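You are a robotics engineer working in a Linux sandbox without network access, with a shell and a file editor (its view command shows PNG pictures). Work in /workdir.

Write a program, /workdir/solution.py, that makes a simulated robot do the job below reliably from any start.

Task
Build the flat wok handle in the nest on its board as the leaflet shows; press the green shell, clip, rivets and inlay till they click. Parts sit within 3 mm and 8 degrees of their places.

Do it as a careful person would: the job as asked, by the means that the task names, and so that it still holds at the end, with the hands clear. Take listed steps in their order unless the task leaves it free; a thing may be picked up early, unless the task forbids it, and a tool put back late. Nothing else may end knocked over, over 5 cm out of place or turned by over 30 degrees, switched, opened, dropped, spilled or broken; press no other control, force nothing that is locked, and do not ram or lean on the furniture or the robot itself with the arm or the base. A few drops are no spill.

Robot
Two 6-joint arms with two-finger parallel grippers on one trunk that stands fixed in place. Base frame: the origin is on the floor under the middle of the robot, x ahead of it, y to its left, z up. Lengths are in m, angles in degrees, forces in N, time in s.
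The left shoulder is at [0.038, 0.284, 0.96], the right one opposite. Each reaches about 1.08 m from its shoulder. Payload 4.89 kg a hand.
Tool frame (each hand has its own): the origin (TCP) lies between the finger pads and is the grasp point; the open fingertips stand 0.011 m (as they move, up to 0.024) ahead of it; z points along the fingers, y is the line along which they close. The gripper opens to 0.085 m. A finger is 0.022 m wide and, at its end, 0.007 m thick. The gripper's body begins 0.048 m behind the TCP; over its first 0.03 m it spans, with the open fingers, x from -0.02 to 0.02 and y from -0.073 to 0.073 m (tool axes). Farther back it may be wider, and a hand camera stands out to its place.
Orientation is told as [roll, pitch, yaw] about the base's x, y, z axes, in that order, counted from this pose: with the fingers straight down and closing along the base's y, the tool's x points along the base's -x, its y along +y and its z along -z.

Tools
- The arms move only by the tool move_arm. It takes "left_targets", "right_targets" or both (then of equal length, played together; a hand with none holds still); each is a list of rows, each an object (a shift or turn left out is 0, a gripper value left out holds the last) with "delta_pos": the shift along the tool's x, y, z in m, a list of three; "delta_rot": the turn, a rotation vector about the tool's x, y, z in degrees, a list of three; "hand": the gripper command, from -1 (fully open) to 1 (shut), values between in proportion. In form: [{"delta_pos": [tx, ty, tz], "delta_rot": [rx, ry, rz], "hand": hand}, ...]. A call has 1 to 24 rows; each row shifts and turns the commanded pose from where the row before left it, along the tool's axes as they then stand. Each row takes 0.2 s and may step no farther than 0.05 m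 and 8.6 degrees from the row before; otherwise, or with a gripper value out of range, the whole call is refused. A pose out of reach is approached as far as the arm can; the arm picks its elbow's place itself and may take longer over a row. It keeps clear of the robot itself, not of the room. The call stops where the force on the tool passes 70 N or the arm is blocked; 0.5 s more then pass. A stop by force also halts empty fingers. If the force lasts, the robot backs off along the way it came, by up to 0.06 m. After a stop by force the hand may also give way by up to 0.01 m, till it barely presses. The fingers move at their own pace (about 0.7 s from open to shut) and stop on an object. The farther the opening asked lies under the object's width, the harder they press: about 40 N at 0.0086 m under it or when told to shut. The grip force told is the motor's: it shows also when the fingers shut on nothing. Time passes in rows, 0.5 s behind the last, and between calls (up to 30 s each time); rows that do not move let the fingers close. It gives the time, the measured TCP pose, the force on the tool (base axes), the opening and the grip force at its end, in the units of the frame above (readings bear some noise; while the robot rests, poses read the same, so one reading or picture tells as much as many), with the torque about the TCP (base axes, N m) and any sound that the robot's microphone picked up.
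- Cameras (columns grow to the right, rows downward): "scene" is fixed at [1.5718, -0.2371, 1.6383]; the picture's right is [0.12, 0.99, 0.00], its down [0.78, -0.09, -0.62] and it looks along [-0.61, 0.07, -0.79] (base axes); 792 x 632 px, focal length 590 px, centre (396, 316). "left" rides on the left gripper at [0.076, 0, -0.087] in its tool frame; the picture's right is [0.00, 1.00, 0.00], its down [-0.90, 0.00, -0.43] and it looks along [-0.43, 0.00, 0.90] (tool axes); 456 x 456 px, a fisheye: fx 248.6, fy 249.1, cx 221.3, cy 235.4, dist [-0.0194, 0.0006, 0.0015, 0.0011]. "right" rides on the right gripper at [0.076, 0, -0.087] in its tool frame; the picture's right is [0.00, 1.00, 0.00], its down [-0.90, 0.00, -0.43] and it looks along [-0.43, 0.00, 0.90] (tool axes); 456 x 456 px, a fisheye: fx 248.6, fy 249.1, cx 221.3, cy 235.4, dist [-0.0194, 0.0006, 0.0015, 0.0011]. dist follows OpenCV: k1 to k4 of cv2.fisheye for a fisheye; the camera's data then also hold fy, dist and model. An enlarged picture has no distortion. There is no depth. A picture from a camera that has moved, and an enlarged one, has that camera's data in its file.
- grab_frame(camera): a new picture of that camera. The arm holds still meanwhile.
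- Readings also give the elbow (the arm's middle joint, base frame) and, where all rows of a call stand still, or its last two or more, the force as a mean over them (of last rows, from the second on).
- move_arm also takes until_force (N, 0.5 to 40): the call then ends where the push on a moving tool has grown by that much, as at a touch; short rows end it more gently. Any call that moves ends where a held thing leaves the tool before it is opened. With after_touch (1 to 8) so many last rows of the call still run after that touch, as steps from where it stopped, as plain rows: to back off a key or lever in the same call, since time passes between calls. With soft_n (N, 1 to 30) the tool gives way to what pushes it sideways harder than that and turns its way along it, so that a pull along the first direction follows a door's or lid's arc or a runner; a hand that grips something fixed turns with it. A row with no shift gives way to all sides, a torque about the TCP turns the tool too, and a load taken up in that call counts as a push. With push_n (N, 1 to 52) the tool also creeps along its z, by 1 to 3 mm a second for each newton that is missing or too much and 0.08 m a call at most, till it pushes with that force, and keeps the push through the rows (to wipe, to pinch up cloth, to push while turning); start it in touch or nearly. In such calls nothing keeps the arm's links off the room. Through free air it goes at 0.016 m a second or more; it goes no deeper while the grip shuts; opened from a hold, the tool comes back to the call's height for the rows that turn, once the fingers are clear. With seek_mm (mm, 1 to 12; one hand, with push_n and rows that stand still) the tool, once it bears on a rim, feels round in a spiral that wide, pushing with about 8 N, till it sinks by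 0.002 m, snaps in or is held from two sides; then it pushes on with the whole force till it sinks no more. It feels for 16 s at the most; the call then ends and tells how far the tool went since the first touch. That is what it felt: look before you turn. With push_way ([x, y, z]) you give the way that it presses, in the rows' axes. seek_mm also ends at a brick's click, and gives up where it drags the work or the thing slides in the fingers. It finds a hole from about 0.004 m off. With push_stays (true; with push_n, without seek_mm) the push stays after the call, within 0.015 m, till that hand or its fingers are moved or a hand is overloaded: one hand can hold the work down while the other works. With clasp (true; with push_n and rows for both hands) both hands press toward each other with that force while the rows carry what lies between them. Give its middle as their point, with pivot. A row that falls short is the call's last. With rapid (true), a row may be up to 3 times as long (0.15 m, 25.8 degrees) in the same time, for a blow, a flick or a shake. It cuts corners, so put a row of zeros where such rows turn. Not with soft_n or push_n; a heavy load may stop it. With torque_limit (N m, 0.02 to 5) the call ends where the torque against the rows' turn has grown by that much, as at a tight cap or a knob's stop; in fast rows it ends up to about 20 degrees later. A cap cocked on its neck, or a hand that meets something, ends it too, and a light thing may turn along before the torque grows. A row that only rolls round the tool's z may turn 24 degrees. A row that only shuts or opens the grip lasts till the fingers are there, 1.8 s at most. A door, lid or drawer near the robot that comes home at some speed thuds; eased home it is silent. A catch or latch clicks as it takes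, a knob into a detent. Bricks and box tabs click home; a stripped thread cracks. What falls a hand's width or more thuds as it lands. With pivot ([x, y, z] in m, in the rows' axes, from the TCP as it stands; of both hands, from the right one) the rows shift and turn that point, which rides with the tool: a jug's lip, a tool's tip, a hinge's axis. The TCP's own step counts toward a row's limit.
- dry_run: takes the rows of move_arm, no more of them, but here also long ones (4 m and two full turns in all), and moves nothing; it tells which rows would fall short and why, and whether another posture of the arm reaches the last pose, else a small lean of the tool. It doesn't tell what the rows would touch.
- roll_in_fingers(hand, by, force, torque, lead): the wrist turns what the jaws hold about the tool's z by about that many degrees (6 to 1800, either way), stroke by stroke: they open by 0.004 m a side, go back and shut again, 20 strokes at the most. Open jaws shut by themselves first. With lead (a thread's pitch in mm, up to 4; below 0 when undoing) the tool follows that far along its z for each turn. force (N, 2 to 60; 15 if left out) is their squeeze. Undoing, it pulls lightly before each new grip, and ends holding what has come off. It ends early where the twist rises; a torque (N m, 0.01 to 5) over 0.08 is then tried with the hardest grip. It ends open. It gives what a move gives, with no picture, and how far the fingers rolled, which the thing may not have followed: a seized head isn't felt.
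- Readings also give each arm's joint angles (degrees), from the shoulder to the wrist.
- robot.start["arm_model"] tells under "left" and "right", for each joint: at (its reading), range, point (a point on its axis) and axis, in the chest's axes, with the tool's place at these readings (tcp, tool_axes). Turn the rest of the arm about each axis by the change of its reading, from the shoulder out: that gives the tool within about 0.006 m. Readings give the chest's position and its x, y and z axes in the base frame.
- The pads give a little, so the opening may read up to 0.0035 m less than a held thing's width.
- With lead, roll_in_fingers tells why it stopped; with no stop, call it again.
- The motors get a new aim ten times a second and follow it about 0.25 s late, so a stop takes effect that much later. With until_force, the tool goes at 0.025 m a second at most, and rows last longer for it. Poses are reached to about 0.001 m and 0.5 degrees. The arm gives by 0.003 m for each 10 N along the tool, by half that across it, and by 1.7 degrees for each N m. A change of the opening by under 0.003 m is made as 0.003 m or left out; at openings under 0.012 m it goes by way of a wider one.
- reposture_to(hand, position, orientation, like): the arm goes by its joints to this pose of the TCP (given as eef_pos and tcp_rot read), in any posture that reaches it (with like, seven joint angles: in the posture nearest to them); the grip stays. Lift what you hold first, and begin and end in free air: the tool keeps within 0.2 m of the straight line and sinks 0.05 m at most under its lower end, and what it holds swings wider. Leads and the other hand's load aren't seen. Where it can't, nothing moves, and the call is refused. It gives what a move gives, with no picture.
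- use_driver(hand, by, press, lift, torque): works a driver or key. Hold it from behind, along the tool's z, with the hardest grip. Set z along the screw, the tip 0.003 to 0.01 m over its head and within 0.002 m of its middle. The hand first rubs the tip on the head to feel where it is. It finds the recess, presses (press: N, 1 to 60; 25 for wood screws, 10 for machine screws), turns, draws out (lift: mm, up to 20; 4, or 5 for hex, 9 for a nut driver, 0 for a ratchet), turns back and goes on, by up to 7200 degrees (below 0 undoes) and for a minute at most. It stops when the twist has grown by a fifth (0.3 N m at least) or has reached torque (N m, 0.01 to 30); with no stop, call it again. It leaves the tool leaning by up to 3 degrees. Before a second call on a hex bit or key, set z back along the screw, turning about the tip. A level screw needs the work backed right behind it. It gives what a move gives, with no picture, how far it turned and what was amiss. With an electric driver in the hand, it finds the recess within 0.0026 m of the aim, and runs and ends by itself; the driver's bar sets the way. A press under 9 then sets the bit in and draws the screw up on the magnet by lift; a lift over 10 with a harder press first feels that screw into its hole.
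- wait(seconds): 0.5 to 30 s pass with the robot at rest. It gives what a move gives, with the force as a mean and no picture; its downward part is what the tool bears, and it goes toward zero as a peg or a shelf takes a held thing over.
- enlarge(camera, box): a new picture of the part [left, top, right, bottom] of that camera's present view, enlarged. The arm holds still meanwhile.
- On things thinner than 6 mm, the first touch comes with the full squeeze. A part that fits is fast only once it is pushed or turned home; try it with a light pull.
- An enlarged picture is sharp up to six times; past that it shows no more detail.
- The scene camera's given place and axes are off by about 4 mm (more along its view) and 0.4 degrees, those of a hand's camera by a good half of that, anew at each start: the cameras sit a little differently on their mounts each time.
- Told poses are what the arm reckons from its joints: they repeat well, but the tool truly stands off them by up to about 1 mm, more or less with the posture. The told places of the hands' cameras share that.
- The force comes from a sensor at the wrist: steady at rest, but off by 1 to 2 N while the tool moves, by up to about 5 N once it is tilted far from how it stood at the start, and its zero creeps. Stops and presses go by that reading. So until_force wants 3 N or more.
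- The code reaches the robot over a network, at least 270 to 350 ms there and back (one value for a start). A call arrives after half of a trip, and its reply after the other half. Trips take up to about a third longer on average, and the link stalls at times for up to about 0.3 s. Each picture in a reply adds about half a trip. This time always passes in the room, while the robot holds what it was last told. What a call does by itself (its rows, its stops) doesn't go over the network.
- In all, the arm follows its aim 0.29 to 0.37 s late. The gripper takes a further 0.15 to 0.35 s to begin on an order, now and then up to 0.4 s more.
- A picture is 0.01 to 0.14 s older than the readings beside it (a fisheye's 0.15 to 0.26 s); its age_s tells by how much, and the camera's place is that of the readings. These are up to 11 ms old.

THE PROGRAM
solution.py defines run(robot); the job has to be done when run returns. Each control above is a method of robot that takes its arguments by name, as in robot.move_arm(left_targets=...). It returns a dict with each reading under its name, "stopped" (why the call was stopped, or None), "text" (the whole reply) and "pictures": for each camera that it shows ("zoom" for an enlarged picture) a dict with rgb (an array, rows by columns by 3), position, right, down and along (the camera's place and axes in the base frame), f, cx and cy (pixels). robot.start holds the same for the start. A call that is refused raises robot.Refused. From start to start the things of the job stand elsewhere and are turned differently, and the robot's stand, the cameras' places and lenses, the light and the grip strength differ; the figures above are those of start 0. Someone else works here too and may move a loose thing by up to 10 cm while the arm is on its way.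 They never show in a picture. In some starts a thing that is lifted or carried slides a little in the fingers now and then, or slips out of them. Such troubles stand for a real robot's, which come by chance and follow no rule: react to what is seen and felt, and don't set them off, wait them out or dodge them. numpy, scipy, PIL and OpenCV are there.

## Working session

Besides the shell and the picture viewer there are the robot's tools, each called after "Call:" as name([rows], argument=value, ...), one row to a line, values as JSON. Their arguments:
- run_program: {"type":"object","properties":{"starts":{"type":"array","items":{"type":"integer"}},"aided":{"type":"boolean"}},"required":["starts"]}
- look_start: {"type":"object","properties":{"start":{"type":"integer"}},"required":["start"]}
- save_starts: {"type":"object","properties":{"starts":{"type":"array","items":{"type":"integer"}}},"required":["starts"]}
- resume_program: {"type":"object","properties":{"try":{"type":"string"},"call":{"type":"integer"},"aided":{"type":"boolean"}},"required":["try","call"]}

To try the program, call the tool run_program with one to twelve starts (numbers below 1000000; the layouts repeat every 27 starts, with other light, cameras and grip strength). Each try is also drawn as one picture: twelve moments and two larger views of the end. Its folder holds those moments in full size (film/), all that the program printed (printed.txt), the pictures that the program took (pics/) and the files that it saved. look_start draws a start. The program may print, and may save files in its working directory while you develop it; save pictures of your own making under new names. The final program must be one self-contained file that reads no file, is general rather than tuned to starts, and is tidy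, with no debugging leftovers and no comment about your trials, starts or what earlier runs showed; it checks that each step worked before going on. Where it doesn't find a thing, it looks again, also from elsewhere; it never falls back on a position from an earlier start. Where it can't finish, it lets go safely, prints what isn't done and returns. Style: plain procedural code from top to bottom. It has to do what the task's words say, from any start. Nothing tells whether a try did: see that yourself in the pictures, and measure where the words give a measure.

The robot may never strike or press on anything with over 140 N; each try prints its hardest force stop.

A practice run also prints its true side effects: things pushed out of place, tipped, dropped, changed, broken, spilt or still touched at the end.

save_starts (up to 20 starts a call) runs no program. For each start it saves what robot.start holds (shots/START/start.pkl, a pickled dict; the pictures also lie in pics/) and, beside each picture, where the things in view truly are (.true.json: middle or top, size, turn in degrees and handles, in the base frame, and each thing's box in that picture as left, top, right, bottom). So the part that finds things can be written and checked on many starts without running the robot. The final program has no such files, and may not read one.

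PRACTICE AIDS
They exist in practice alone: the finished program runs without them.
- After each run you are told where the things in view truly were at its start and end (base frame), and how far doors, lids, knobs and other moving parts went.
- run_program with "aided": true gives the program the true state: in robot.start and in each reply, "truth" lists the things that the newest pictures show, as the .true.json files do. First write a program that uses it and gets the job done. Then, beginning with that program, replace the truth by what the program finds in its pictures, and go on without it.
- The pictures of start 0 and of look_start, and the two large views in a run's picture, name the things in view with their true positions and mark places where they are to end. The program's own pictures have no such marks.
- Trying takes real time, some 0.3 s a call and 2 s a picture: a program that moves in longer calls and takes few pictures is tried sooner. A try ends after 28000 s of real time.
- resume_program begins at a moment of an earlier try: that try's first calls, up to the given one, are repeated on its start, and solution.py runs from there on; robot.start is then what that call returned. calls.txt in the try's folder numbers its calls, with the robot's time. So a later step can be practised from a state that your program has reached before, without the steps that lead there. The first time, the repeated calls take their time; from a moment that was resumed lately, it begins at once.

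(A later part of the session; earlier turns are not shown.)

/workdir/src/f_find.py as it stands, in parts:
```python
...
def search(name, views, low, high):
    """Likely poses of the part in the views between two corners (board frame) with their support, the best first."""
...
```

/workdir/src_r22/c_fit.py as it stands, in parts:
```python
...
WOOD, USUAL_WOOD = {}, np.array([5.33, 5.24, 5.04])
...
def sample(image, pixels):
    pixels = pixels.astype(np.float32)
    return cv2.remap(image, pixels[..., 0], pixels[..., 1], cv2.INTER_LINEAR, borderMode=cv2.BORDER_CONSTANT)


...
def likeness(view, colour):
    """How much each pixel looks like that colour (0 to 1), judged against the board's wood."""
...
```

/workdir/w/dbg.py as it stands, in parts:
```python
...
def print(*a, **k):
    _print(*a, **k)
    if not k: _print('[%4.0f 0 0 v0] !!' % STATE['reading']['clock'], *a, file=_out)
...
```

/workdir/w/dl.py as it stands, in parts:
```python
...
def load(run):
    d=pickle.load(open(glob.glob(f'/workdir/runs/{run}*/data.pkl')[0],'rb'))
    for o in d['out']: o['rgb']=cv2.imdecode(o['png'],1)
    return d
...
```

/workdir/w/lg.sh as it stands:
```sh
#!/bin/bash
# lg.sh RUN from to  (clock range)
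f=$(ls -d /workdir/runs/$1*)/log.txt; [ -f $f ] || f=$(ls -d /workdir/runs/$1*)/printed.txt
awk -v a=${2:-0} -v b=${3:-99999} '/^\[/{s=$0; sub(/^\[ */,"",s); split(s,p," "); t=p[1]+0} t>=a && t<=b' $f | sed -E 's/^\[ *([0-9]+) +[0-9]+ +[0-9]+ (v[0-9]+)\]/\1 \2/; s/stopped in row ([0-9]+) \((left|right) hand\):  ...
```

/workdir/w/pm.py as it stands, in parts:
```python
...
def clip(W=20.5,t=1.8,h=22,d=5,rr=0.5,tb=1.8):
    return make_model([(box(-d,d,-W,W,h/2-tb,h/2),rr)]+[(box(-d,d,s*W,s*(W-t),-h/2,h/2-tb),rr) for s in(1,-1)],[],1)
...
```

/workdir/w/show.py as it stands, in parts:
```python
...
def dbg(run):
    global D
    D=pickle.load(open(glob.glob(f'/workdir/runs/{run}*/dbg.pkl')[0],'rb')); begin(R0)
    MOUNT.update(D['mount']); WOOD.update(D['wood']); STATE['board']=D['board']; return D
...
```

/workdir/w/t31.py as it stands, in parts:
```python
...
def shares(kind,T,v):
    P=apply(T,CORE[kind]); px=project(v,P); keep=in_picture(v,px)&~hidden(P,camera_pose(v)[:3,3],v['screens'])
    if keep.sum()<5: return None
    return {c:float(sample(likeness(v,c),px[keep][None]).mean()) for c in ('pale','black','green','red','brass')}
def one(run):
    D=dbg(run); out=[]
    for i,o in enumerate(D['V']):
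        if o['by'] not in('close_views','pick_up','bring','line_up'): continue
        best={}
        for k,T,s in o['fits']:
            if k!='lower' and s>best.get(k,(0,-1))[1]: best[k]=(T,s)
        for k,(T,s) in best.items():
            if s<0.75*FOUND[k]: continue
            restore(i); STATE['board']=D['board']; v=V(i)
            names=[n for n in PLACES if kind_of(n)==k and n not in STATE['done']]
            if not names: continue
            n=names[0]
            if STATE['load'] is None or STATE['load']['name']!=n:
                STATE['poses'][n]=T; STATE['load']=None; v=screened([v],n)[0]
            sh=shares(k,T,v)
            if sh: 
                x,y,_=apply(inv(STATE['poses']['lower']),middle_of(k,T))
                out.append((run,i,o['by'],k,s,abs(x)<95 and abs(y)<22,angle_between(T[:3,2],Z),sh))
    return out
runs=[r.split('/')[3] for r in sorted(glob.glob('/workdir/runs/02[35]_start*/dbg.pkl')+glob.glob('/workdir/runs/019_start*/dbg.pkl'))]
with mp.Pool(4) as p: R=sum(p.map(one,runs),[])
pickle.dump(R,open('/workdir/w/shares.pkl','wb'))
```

```bash
cd /workdir && python - <<'P'
s=open('w/t31.py').read()
s=s.replace("return {c:float(sample(likeness(v,c),px[keep][None]).mean()) for c in ('pale','black','green','red','brass')}",
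"logs=np.log(np.float32(sample(v['rgb'],px[keep][None])[0])+12)-WOOD[v['camera']]; return {'logs':logs}")
s=s.replace("if k!='lower' and","if k in('tang','white','balance','clip') and").replace('Pool(4)','Pool(2)').replace('shares.pkl','logs.pkl').replace("'/workdir/runs/019_start*/dbg.pkl'","'/workdir/runs/01[679]_start*/dbg.pkl'")
open('w/t32.py','w').write(s)
P
time python w/t32.py && cat > w/t33.py <<'P'
import pickle,numpy as np
R=pickle.load(open('/workdir/w/logs.pkl','rb'))
np.set_printoptions(precision=2,suppress=True,linewidth=200)
bad=lambda x:x[3]=='balance' and x[0][:3]=='025' and x[0][-3:] in('311','314','315','316')
L=lambda x,q=50:np.percentile(x[7]['logs'].mean(1),q)
for k in('tang','white','balance','clip'):
  for by in ('close_views','pick_up'):
    for on in (False,True):
        r=[x for x in R if x[3]==k and x[2]==by and x[5]==on and not bad(x)]
        if r: print('%-8s%-12s%d n=%3d light50'%(k,by,on,len(r)),np.percentile([L(x) for x in r],[0,3,10,50]),'light30',np.percentile([L(x,30) for x in r],[0,3,10,50]),[(x[0][1:3]+x[0][-4:],x[1],round(x[4],2),round(float(L(x)),2)) for x in sorted(r,key=L)[:4]])
r=[x for x in R if bad(x) and x[5]]
print(np.percentile([L(x) for x in r],[0,10,50,75,90,95,100]),np.percentile([L(x,30) for x in r],[0,10,50,75,90,95,100]))
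print([(x[0][-3:],x[1],round(x[4],2),round(float(L(x)),2)) for x in sorted(r,key=L)[-30:]])
P
python w/t33.py
```

```text
tang    close_views 0 n=110 light50 [-0.93 -0.51 -0.07  0.11] light30 [-1.55 -0.79 -0.3  -0.13] [('25t314', 31, np.float64(0.38), -0.93), ('25t314', 29, np.float64(0.38), -0.7), ('25t314', 25, np.float64(0.4), -0.64), ('25t314', 27, np.float64(0.4), -0.55)]
tang    close_views 1 n= 96 light50 [-0.49 -0.34  0.01  0.11] light30 [-0.79 -0.64 -0.2  -0.07] [('25t314', 78, np.float64(0.37), -0.49), ('25t314', 53, np.float64(0.38), -0.49), ('25t314', 49, np.float64(0.39), -0.41), ('25t314', 79, np.float64(0.37), -0.32)]
tang    pick_up     0 n= 52 light50 [-0.36 -0.3  -0.21  0.12] light30 [-0.81 -0.42 -0.31 -0.  ] [('25t314', 62, np.float64(0.36), -0.36), ('25t310', 24, np.float64(0.87), -0.33), ('23t309', 24, np.float64(0.85), -0.28), ('17t201', 24, np.float64(0.86), -0.27)]
tang    pick_up     1 n=  1 light50 [-0.99 -0.99 -0.99 -0.99] light30 [-1.38 -1.38 -1.38 -1.38] [('25t314', 33, np.float64(0.53), -0.99)]
white   close_views 0 n=122 light50 [-0.72 -0.    0.1   0.22] light30 [-0.98 -0.42 -0.08  0.17] [('25t312', 38, np.float64(0.45), -0.72), ('25t312', 39, np.float64(0.45), -0.59), ('19t217', 38, np.float64(0.69), -0.07), ('19t217', 40, np.float64(0.71), -0.02)]
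white   close_views 1 n= 98 light50 [-0.    0.08  0.16  0.23] light30 [-0.13  0.06  0.14  0.22] [('25t312', 36, np.float64(0.61), -0.0), ('25t317', 43, np.float64(0.78), 0.05), ('25t312', 34, np.float64(0.61), 0.05), ('17t140', 38, np.float64(0.78), 0.08)]
white   pick_up     0 n= 54 light50 [-0.35  0.01  0.07  0.2 ] light30 [-0.4  -0.21 -0.03  0.12] [('19t223', 45, np.float64(0.78), -0.35), ('25t317', 33, np.float64(0.94), -0.02), ('25t317', 40, np.float64(0.95), 0.04), ('19t217', 42, np.float64(0.74), 0.04)]
white   pick_up     1 n=  2 light50 [0.07 0.08 0.08 0.1 ] light30 [-0.09 -0.09 -0.08 -0.04] [('25t310', 42, np.float64(0.81), 0.07), ('17t118', 47, np.float64(0.87), 0.13)]
balance close_views 0 n= 96 light50 [-0.44 -0.37 -0.06  0.18] light30 [-0.45 -0.39 -0.12  0.13] [('16t102', 41, np.float64(0.61), -0.44), ('25t318', 45, np.float64(0.52), -0.42), ('19t228', 55, np.float64(0.64), -0.37), ('17t110', 42, np.float64(0.61), -0.37)]
balance close_views 1 n= 86 light50 [0.01 0.05 0.14 0.21] light30 [-0.06 -0.01  0.05  0.16] [('16rt97', 48, np.float64(0.7), 0.01), ('19t230', 56, np.float64(0.69), 0.04), ('17t140', 47, np.float64(0.75), 0.04), ('19t217', 55, np.float64(0.65), 0.06)]
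balance pick_up     0 n= 45 light50 [-0.36 -0.3  -0.22  0.11] light30 [-0.39 -0.35 -0.29 -0.02] [('16t102', 43, np.float64(0.75), -0.36), ('17t110', 44, np.float64(0.69), -0.31), ('19t228', 57, np.float64(0.81), -0.28), ('16rt96', 43, np.float64(0.71), -0.27)]
balance pick_up     1 n=  1 light50 [0.01 0.01 0.01 0.01] light30 [-0.06 -0.06 -0.06 -0.06] [('19t226', 52, np.float64(0.61), 0.01)]
clip    close_views 0 n=242 light50 [-0.77 -0.53 -0.39 -0.24] light30 [-1.03 -0.63 -0.54 -0.38] [('17t105', 70, np.float64(0.81), -0.77), ('19t228', 83, np.float64(0.83), -0.71), ('19t228', 84, np.float64(0.83), -0.57), ('25t317', 81, np.float64(0.76), -0.57)]
clip    close_views 1 n=184 light50 [-0.52 -0.44 -0.26  0.06] light30 [-0.72 -0.56 -0.51 -0.4 ] [('17t202', 115, np.float64(0.76), -0.52), ('19t217', 115, np.float64(0.75), -0.51), ('17t203', 86, np.float64(0.77), -0.5), ('17t140', 84, np.float64(0.73), -0.49)]
clip    pick_up     0 n= 98 light50 [-0.69 -0.62 -0.49 -0.25] light30 [-0.91 -0.73 -0.6  -0.31] [('16t102', 71, np.float64(0.9), -0.69), ('17t105', 72, np.float64(0.85), -0.68), ('16rt99', 70, np.float64(0.81), -0.67), ('19t228', 85, np.float64(0.83), -0.61)]
clip    pick_up     1 n=  9 light50 [-0.25 -0.24 -0.22 -0.13] light30 [-0.64 -0.62 -0.58 -0.4 ] [('19t226', 91, np.float64(0.83), -0.25), ('19t227', 94, np.float64(0.69), -0.21), ('19t226', 139, np.float64(0.85), -0.2), ('19t226', 112, np.float64(0.84), -0.18)]
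[-0.99 -0.86 -0.71 -0.58 -0.3  -0.16  0.42] [-1.44 -1.06 -0.85 -0.72 -0.49 -0.32  0.38]
[('311', 180, np.float64(0.56), -0.46), ('316', 127, np.float64(0.35), -0.44), ('315', 100, np.float64(0.53), -0.42), ('311', 104, np.float64(0.61), -0.41), ('314', 259, np.float64(0.54), -0.37), ('314', 111, np.float64(0.65), -0.36), ('311', 46, np.float64(0.49), -0.35), ('316', 84, np.float64(0.37), -0.34), ('316', 255, np.float64(0.69), -0.33), ('314', 261, np.float64(0.59), -0.32), ('315', 97, np.float64(0.39), -0.3), ('315', 152, np.float64(0.75), -0.3), ('314', 130, np.float64(0.3), -0.27), ('314', 260, np.float64(0.59), -0.26), ('316', 231, np.float64(0.62), -0.24), ('316', 108, np.float64(0.35), -0.23), ('311', 123, np.float64(0.41), -0.23), ('315', 129, np.float64(0.77), -0.2), ('315', 74, np.float64(0.5), -0.19), ('311', 175, np.float64(0.54), -0.18), ('314', 207, np.float64(0.31), -0.16), ('314', 258, np.float64(0.56), -0.08), ('311', 204, np.float64(0.49), -0.03), ('314', 252, np.float64(0.61), 0.04), ('314', 256, np.float64(0.52), 0.15), ('314', 254, np.float64(0.52), 0.18), ('315', 104, np.float64(0.47), 0.24), ('314', 262, np.float64(0.71), 0.24), ('314', 264, np.float64(0.71), 0.28), ('314', 250, np.float64(0.61), 0.42)]
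real	0m34.624s
user	0m51.797s
sys	0m7.407s
```

```bash
cd /workdir && for s in 314 315 316; do echo == $s; W=150 w/lg.sh 025_start$s 0 3000 | grep "DROP\|HEAP\|confirm\|!!\|DONE" | head -24; done; python w/show.py 025_start315 46,50,73,104,129,152 400; cp w/a.png w/b.png;  python w/show.py 025_start316 54,56,60,231 400; cp w/a.png w/c.png; python w/show.py 025_start314 25,26,29,31,33,53,62,78 400; python - <<'P'
import cv2,numpy as np
ims=[cv2.imread('/workdir/w/%s.png'%n) for n in 'bca']; print([i.shape for i in ims])
cv2.imwrite('/workdir/w/a.png',np.vstack([cv2.copyMakeBorder(i,0,0,0,1600-i.shape[1],0) for i in ims]))
P
```

```text
== 314
107 v24 confirm tang True 0.69 (-91.8 58.3 13.6) tilt 0
124 v25 DROP tang 7 12
127 v0 !! The bracket tang: it slipped out of the fingers.
135 v29 HEAP tang [('(74.2 -47.8 29.5)', '99', '0.37'), ('(71.3 -54.1 44.9)', '86', '0.27'), ('(70.5 -51.5 29.2)', '49', '0.17')]
170 v33 HEAP tang [('(121.4 -50.6 27.5)', '105', '0.38'), ('(116.8 -32.3 44.2)', '69', '0.32'), ('(118.8 -58.4 45.6)', '73', '0.29')]
170 v33 confirm tang True 0.38 misfit (60.4 9.9 178.1)(60.0 6.8 26.8)
170 v33 confirm tang True 0.40 misfit (60.4 9.9 178.1)(60.0 6.8 26.8)
224 v0 !! The bracket tang: it is not seen in the fingers.
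294 v53 HEAP tang [('(124.5 -63.2 32.0)', '49', '0.39'), ('(120.9 -23.3 23.8)', '74', '0.33'), ('(119.8 -59.5 46.9)', '72', '0.30')]
330 v57 HEAP tang [('(124.6 -64.0 30.7)', '46', '0.37'), ('(150.0 -61.4 44.1)', '73', '0.32'), ('(99.2 -64.1 49.8)', '68', '0.27')]
330 v57 confirm tang True 0.38 misfit (67.6 18.6 175.6)(63.5 -30.9 22.9)
330 v57 confirm tang True 0.39 misfit (67.6 18.6 175.6)(63.5 -30.9 22.9)
366 v0 !! The bracket tang: it is no longer where it was seen.
374 v62 HEAP tang [('(147.2 -63.4 45.7)', '73', '0.30'), ('(126.6 -63.0 43.1)', '72', '0.28'), ('(119.3 -63.6 46.3)', '73', '0.25')]
374 v62 confirm tang True 0.35 misfit (68.4 19.6 174.6)(64.1 -31.2 23.9)
423 v0 !! The bracket tang: it is not seen in the fingers.
480 v80 HEAP tang [('(143.6 -63.4 27.2)', '44', '0.34'), ('(143.8 -62.1 22.5)', '44', '0.32'), ('(126.9 -64.2 29.7)', '45', '0.30')]
480 v80 confirm tang False 0.37 (125.2 -68.2 35.3) tilt 47
519 v84 confirm tang True 0.52 (8.7 -10.2 13.7) tilt 0
549 v91 confirm tang True 0.62 misfit (1.0 -0.1 0.5)(0 -0.9 -0.1)
549 v91 DONE tang
557 v93 confirm white True 0.87 (-220.0 85.0 6.0) tilt 0
589 v100 confirm white True 0.60 misfit (0.6 0.6 0.9)(-0.1 -0.6 0.6)
589 v100 DONE white
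== 315
103 v24 confirm tang True 0.75 (-133.9 66.3 13.7) tilt 0
141 v31 confirm tang True 0.72 misfit (0.6 0.4 0.6)(-0.1 -0.5 0.4)
141 v31 DONE tang
150 v33 confirm white True 0.87 (-208.7 91.8 5.9) tilt 0
182 v40 confirm white True 0.71 misfit (0.7 0.9 0.4)(0 -0.7 0.9)
182 v40 DONE white
189 v42 confirm balance True 0.66 (-76.5 -108.1 6.9) tilt 0
204 v43 DROP balance 9 12
208 v0 !! The balance block: it slipped out of the fingers.
216 v47 HEAP balance [('(169.7 -49.2 20.2)', '45', '0.53'), ('(166.6 -48.2 20.6)', '46', '0.49'), ('(143.0 -54.2 30.0)', '50', '0.46')]
237 v51 confirm balance True 0.50 misfit (37.0 11.1 47.9)(36.2 -7.3 11.1)
237 v51 confirm balance True 0.53 misfit (37.0 11.1 47.9)(36.2 -7.3 11.1)
252 v0 !! The balance block: the fingers did not get hold of it.
312 v70 HEAP balance [('(133.0 -46.4 14.3)', '43', '0.51'), ('(133.4 -46.6 14.8)', '44', '0.51'), ('(184.7 -56.9 28.4)', '50', '0.36')]
331 v74 confirm balance True 0.47 misfit (4.7 6.5 45.6)(-4.0 -2.5 6.5)
331 v74 confirm balance True 0.51 misfit (4.7 6.5 45.6)(-4.0 -2.5 6.5)
344 v0 !! The balance block: the fingers did not get hold of it.
351 v79 confirm balance True 0.45 misfit (5.3 4.5 42.3)(-4.9 -2.0 4.5)
351 v0 !! The balance block: there is no way to grip it.
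401 v97 HEAP balance [('(124.7 -51.7 25.2)', '49', '0.42'), ('(137.6 -54.0 29.0)', '48', '0.42'), ('(134.9 -48.5 17.8)', '133', '0.41')]
401 v97 confirm balance True 0.46 misfit (11.4 14.1 49.1)(-8.6 -7.5 14.1)
429 v0 !! The balance block: the fingers did not get hold of it.
437 v102 HEAP balance [('(91.3 -50.5 24.5)', '20', '0.53'), ('(169.1 -52.2 15.0)', '2', '0.51'), ('(125.0 -47.4 17.5)', '47', '0.48')]
457 v106 confirm balance True 0.47 misfit (44.6 15.1 18.1)(-44.2 -6.1 15.1)
== 316
100 v24 confirm tang True 0.77 (-28.7 61.3 13.5) tilt 0
133 v31 confirm tang True 0.70 misfit (0.6 -0.4 0.5)(-0.4 -0.2 -0.4)
133 v31 DONE tang
142 v33 confirm white True 0.88 (-185.4 34.7 5.8) tilt 0
155 v34 DROP white 0 11
156 v0 !! The white heat block: it slipped out of the fingers.
163 v36 confirm white False 00 (-114.4 12.3 5.9) tilt 0
176 v40 confirm white True 0.88 (-169.3 29.5 5.9) tilt 0
205 v47 confirm white True 0.75 misfit (1.1 0.3 0.9)(0.3 -1.1 0.3)
205 v47 DONE white
214 v49 confirm balance True 0.55 (84.1 124.0 2.1) tilt 16
231 v50 DROP balance 14 24
235 v0 !! The balance block: it slipped out of the fingers.
242 v52 confirm balance False 06 (108.0 47.9 6.4) tilt 0
261 v56 HEAP balance [('(206.8 122.8 6.0)', '49', '0.36'), ('(182.3 138.9 8.7)', '116', '0.33'), ('(186.9 137.1 15.2)', '109', '0.30')]
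261 v56 confirm balance False 0.36 (200.9 119.1 6.3) tilt 94
279 v58 HEAP balance [('(176.1 140.9 2.1)', '67', '0.40'), ('(175.5 140.7 3.6)', '115', '0.37'), ('(176.2 138.5 8.7)', '109', '0.35')]
279 v58 confirm balance False 0.40 (204.0 122.8 2.5) tilt 30
316 v72 HEAP balance [('(-191.9 -81.1 32.7)', '69', '0.32'), ('(-192.3 -81.3 32.7)', '110', '0.31'), ('(-186.7 -78.8 25.8)', '80', '0.30')]
316 v72 confirm balance False 0.34 (-202.3 -95.5 7.0) tilt 0
328 v74 HEAP balance [('(32.8 -53.8 32.2)', '25', '0.29'), ('(33.8 -55.4 37.0)', '19', '0.29'), ('(32.5 -52.0 26.6)', '34', '0.25')]
328 v74 confirm balance False 0.29 (20.8 -46.7 24.3) tilt 86
340 v76 HEAP balance [('(132.9 -46.2 13.7)', '46', '0.41'), ('(73.6 -47.5 28.9)', '45', '0.41'), ('(74.1 -47.4 27.6)', '45', '0.40')]
357 v80 HEAP balance [('(125.0 -48.7 23.1)', '43', '0.49'), ('(126.3 -47.4 18.7)', '44', '0.49'), ('(141.9 -53.7 33.4)', '47', '0.48')]
[(800, 1600, 3), (400, 1600, 3), (800, 1600, 3)]
```

View /workdir/w/a.png

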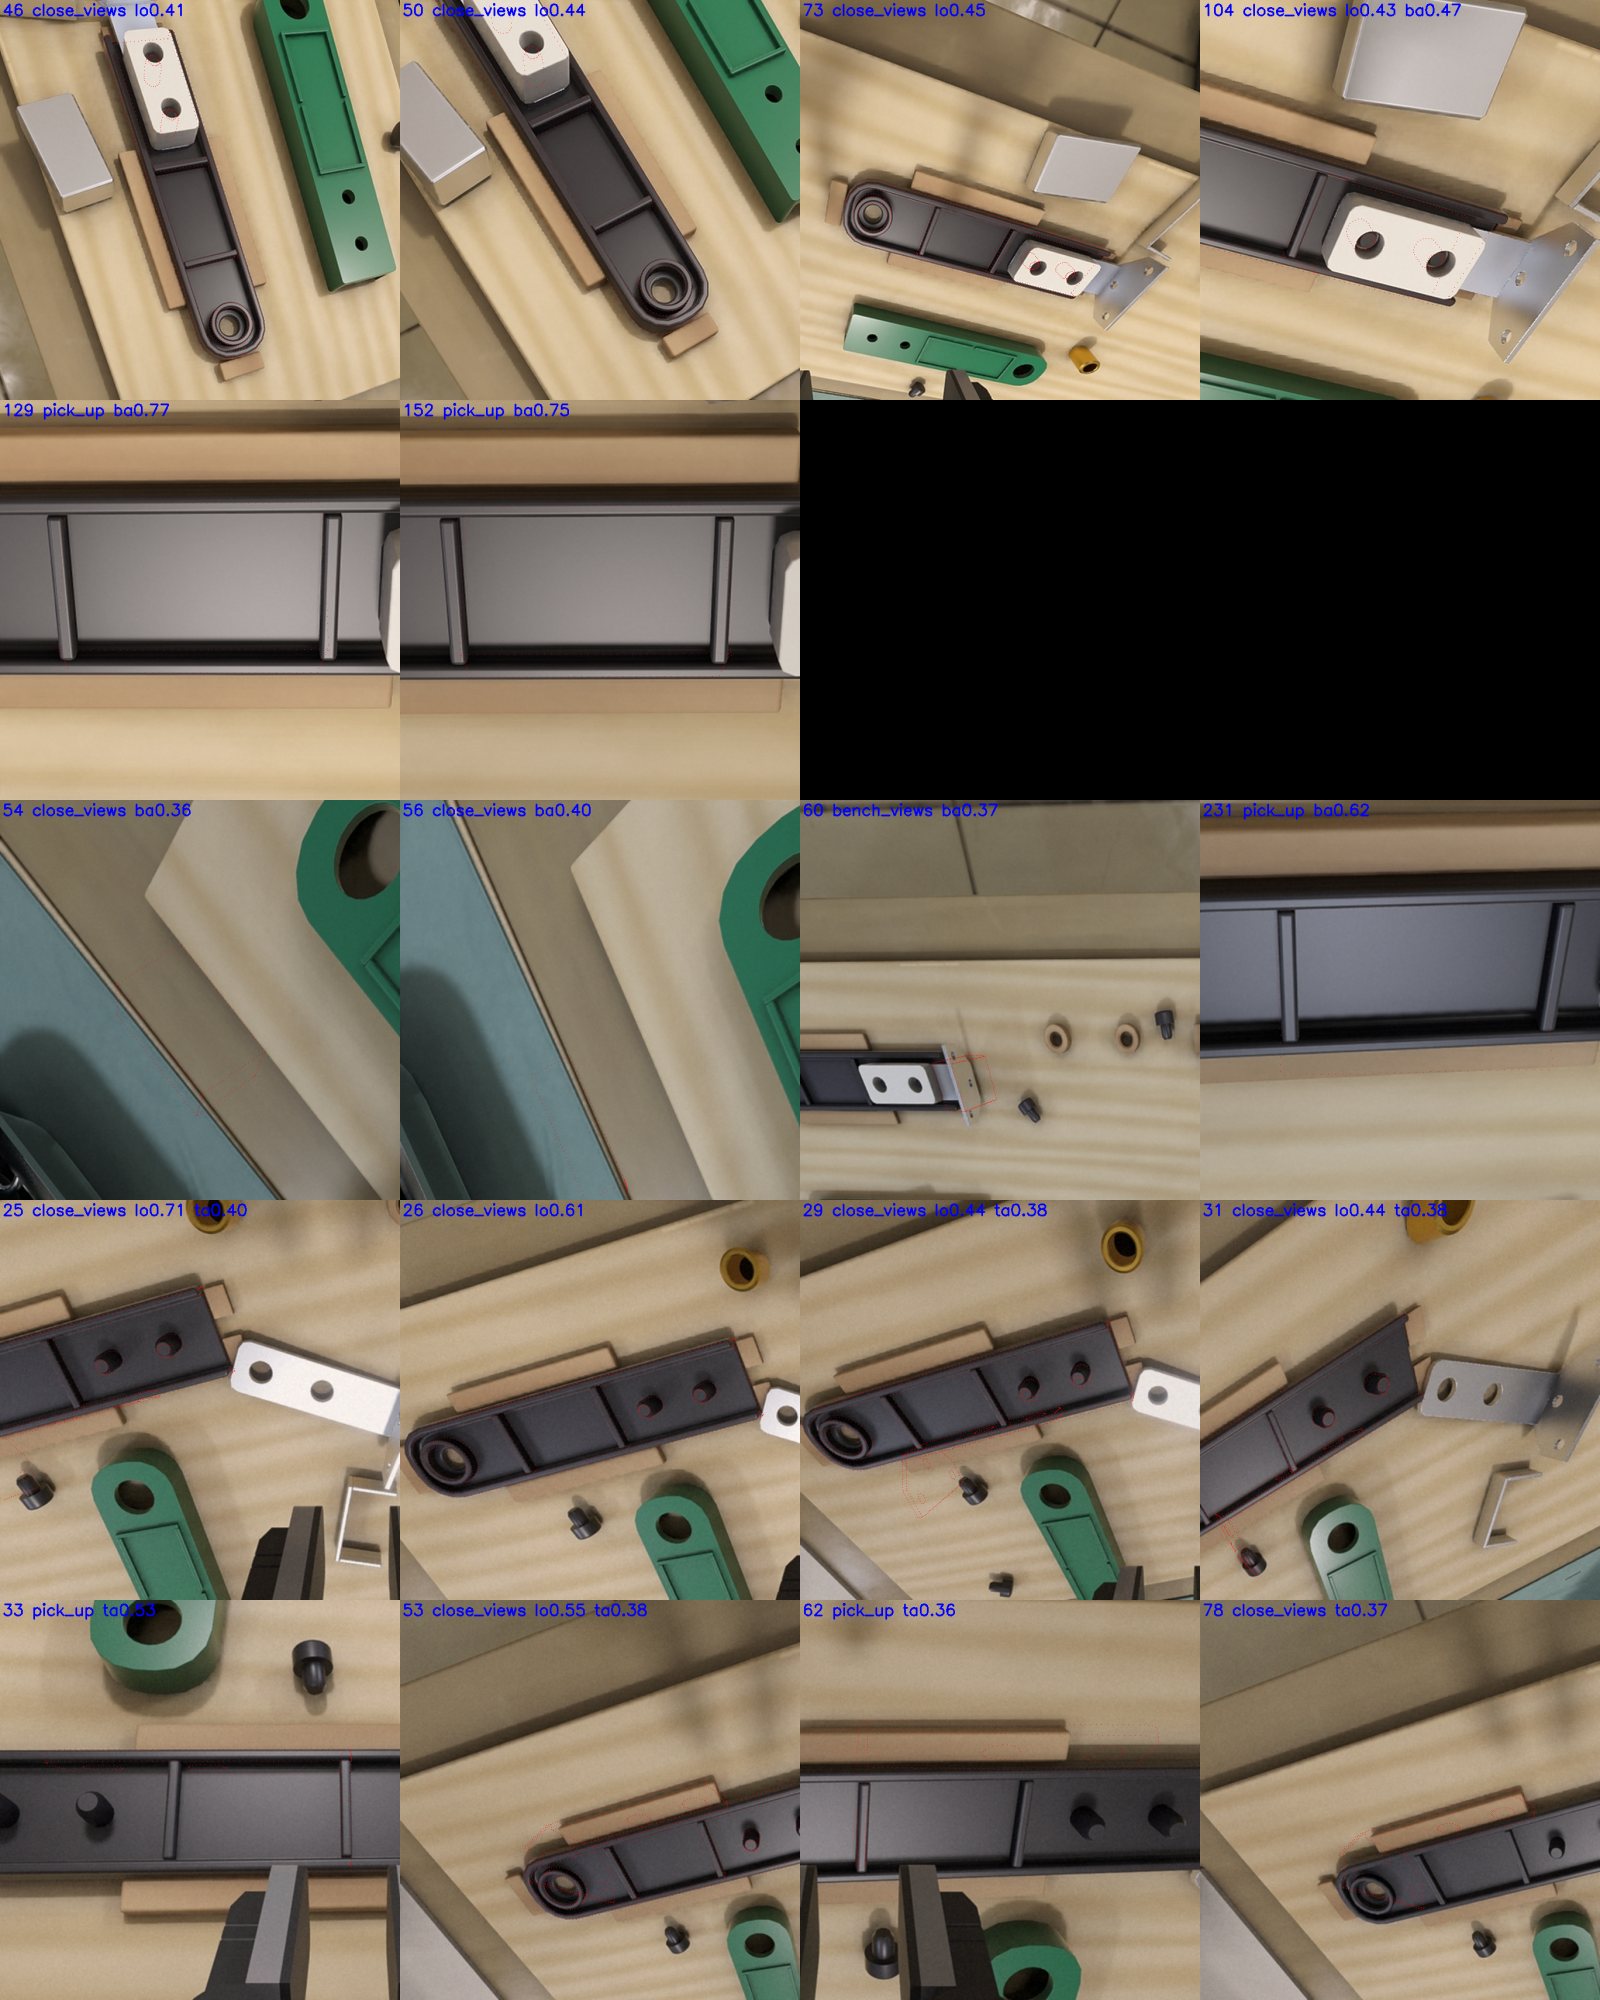

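```bash
cd /workdir && cat > w/t33.py <<'P'
import pickle,numpy as np
R=pickle.load(open('/workdir/w/logs.pkl','rb'))
np.set_printoptions(precision=2,suppress=True,linewidth=200)
ramp=lambda v,a,b:np.clip((v-a)/(b-a),0,1)
bad=lambda x:x[0][:3]=='025' and (x[3]=='balance' and x[0][-3:] in('311','314','315','316') and x[1]>43 or x[3]=='tang' and x[0][-3:]=='314' and 24<x[1]<81)
def F(x):
    logs=x[7]['logs']; light,red,yellow=logs.mean(1),logs[:,0]-logs[:,1],logs[:,1]-logs[:,2]
    warm,unt=red+yellow,ramp(red,-.28,-.2)*ramp(red,.3,.15)
    return float((unt*ramp(light,-.75,-.35)*(0.5+0.5*ramp(warm,-.05,-.18))).mean())
for isbad in(0,1):
  for k in('tang','white','balance','clip'):
    r=[x for x in R if x[3]==k and x[2]=='close_views' and bad(x)==isbad]
    g={}
    for x in r: g.setdefault((x[0],x[4]),[]).append(x)
    rows=sorted((round(float(np.mean([F(x) for x in v])),2),round(float(v[0][4]),2),v[0][0][1:3]+v[0][0][-4:],v[0][1],int(v[0][6])) for v in g.values())
    if rows: print(isbad,k,len(rows),np.percentile([r[0] for r in rows],[0,5,10,25,50,75,90,100]),rows[:7] if not isbad else rows[-22:])
P
python w/t33.py; grep -h "confirm" runs/019*/log.txt runs/023*/log.txt runs/025*/log.txt | grep "True" | grep misfit | python -c "
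import sys,re
for l in sys.stdin:
    m=re.search(r'confirm (\w+)( \d)? True (\S+) misfit \((\S+) (\S+) (\S+)\)',l)
    if (float(m[4])>3 or float(m[6])>10) and m[1] not in('balance',): print(m[1],m[3],m[4],m[6],end=' | ')
"
```

```text
0 tang 97 [0.74 0.81 0.82 0.83 0.84 0.88 0.89 0.93] [(0.74, 0.57, '19t227', 22, 32), (0.78, 0.75, '17t140', 22, 0), (0.79, 0.76, '23t302', 22, 0), (0.8, 0.61, '23t308', 22, 32), (0.8, 0.78, '23t303', 22, 0), (0.81, 0.71, '16rt99', 27, 0), (0.81, 0.72, '19t226', 27, 0)]
0 white 110 [0.18 0.84 0.86 0.87 0.89 0.9  0.91 0.96] [(0.18, 0.45, '25t312', 38, 75), (0.73, 0.61, '25t312', 34, 9), (0.75, 0.64, '19t223', 35, 90), (0.76, 0.68, '19t223', 39, 90), (0.84, 0.71, '25t310', 45, 0), (0.84, 0.78, '17t140', 36, 0), (0.84, 0.78, '25t317', 43, 0)]
0 balance 94 [0.05 0.83 0.84 0.86 0.9  0.93 0.94 0.98] [(0.05, 0.53, '25t315', 43, 45), (0.73, 0.32, '23t305', 44, 1), (0.83, 0.69, '23t306', 81, 2), (0.83, 0.7, '16rt97', 46, 1), (0.83, 0.71, '25t318', 51, 2), (0.83, 0.72, '25t317', 53, 0), (0.83, 0.73, '23t303', 46, 1)]
0 clip 213 [0.32 0.52 0.55 0.6  0.67 0.71 0.74 0.9 ] [(0.32, 0.81, '17t105', 70, 89), (0.32, 0.83, '19t228', 83, 90), (0.47, 0.83, '16t100', 69, 90), (0.48, 0.75, '16rt97', 77, 2), (0.48, 0.77, '17t203', 86, 0), (0.48, 0.79, '19t230', 111, 90), (0.48, 0.81, '25t312', 83, 90)]
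1 tang 6 [0.25 0.25 0.26 0.27 0.3  0.32 0.33 0.33] [(0.25, 0.38, '25t314', 29, 76), (0.26, 0.4, '25t314', 25, 73), (0.3, 0.35, '25t314', 58, 46), (0.3, 0.37, '25t314', 78, 45), (0.33, 0.38, '25t314', 53, 47), (0.33, 0.39, '25t314', 49, 49)]
1 balance 80 [0.02 0.05 0.06 0.12 0.2  0.25 0.48 0.94] [(0.25, 0.5, '25t315', 216, 50), (0.25, 0.53, '25t311', 148, 42), (0.25, 0.53, '25t316', 156, 3), (0.28, 0.55, '25t311', 72, 3), (0.29, 0.4, '25t316', 56, 66), (0.3, 0.57, '25t311', 124, 42), (0.32, 0.61, '25t311', 48, 7), (0.34, 0.51, '25t311', 219, 24), (0.35, 0.65, '25t311', 96, 3), (0.39, 0.52, '25t311', 228, 2), (0.39, 0.56, '25t315', 224, 41), (0.39, 0.58, '25t315', 121, 3), (0.45, 0.53, '25t315', 45, 45), (0.48, 0.36, '25t316', 54, 48), (0.5, 0.49, '25t311', 44, 16), (0.5, 0.53, '25t315', 98, 19), (0.53, 0.47, '25t315', 102, 17), (0.85, 0.71, '25t314', 262, 3), (0.87, 0.55, '25t316', 47, 16), (0.89, 0.61, '25t314', 250, 0), (0.93, 0.54, '25t314', 100, 0), (0.94, 0.52, '25t314', 254, 3)]
liner 0.69 26.5 70.7 | liner 0.69 26.5 70.7 | liner 0.72 27.7 0.3 | liner 0.72 27.7 0.3 | rivet 0.65 2.2 43.8 | rivet 0.65 2.2 43.8 | inlay 0.66 17.0 30.4 | inlay 0.66 17.0 30.4 | liner 0.62 2.9 65.4 | inlay 0.74 10.1 0.8 | inlay 0.75 10.1 0.8 | clip 0.66 4.5 9.2 | clip 0.64 2.2 10.9 | clip 0.72 3.8 10.0 | clip 0.71 4.1 11.6 | clip 0.71 0.8 10.5 | clip 0.65 3.1 7.0 | rivet 0.45 7.8 1.3 | rivet 0.49 13.3 1.4 | rivet 0.48 20.1 3.5 | rivet 0.50 20.1 3.5 | inlay 0.72 15.1 0.5 | inlay 0.72 15.1 0.5 | inlay 0.72 19.7 16.9 | inlay 0.72 19.7 16.9 | liner 0.63 8.1 0.3 | liner 0.63 8.1 0.3 | inlay 0.35 21.4 105.1 | inlay 0.35 21.2 103.8 | inlay 0.41 21.1 103.2 | inlay 0.39 21.3 103.4 | inlay 0.39 20.0 101.6 | inlay 0.39 20.9 102.5 | inlay 0.37 19.9 100.9 | inlay 0.38 20.5 101.6 | inlay 0.36 19.4 99.8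 | inlay 0.33 21.2 100.8 | inlay 0.41 20.5 100.5 | inlay 0.36 19.6 99.1 | inlay 0.41 20.1 99.7 | inlay 0.32 21.2 100.1 | inlay 0.91 18.9 13.1 | inlay 0.91 18.9 13.1 | white 0.72 23.8 25.3 | white 0.72 23.8 25.3 | tang 0.38 60.4 178.1 | tang 0.40 60.4 178.1 | tang 0.38 67.6 175.6 | tang 0.39 67.6 175.6 | tang 0.35 68.4 174.6 | liner 0.64 11.3 82.8 | liner 0.68 11.3 82.8 | inlay 0.91 35.1 9.9 | inlay 0.93 35.1 9.9 | 
```

Call:
save_starts(starts=[310,311,314,315,316])

```text
shots/310: start.pkl, pics/000_scene.true.json, pics/000_right.true.json, pics/000_left.true.json
shots/311: start.pkl, pics/000_scene.true.json, pics/000_right.true.json, pics/000_left.true.json
shots/314: start.pkl, pics/000_scene.true.json, pics/000_right.true.json, pics/000_left.true.json
shots/315: start.pkl, pics/000_scene.true.json, pics/000_right.true.json, pics/000_left.true.json
shots/316: start.pkl, pics/000_scene.true.json, pics/000_right.true.json, pics/000_left.true.json
```

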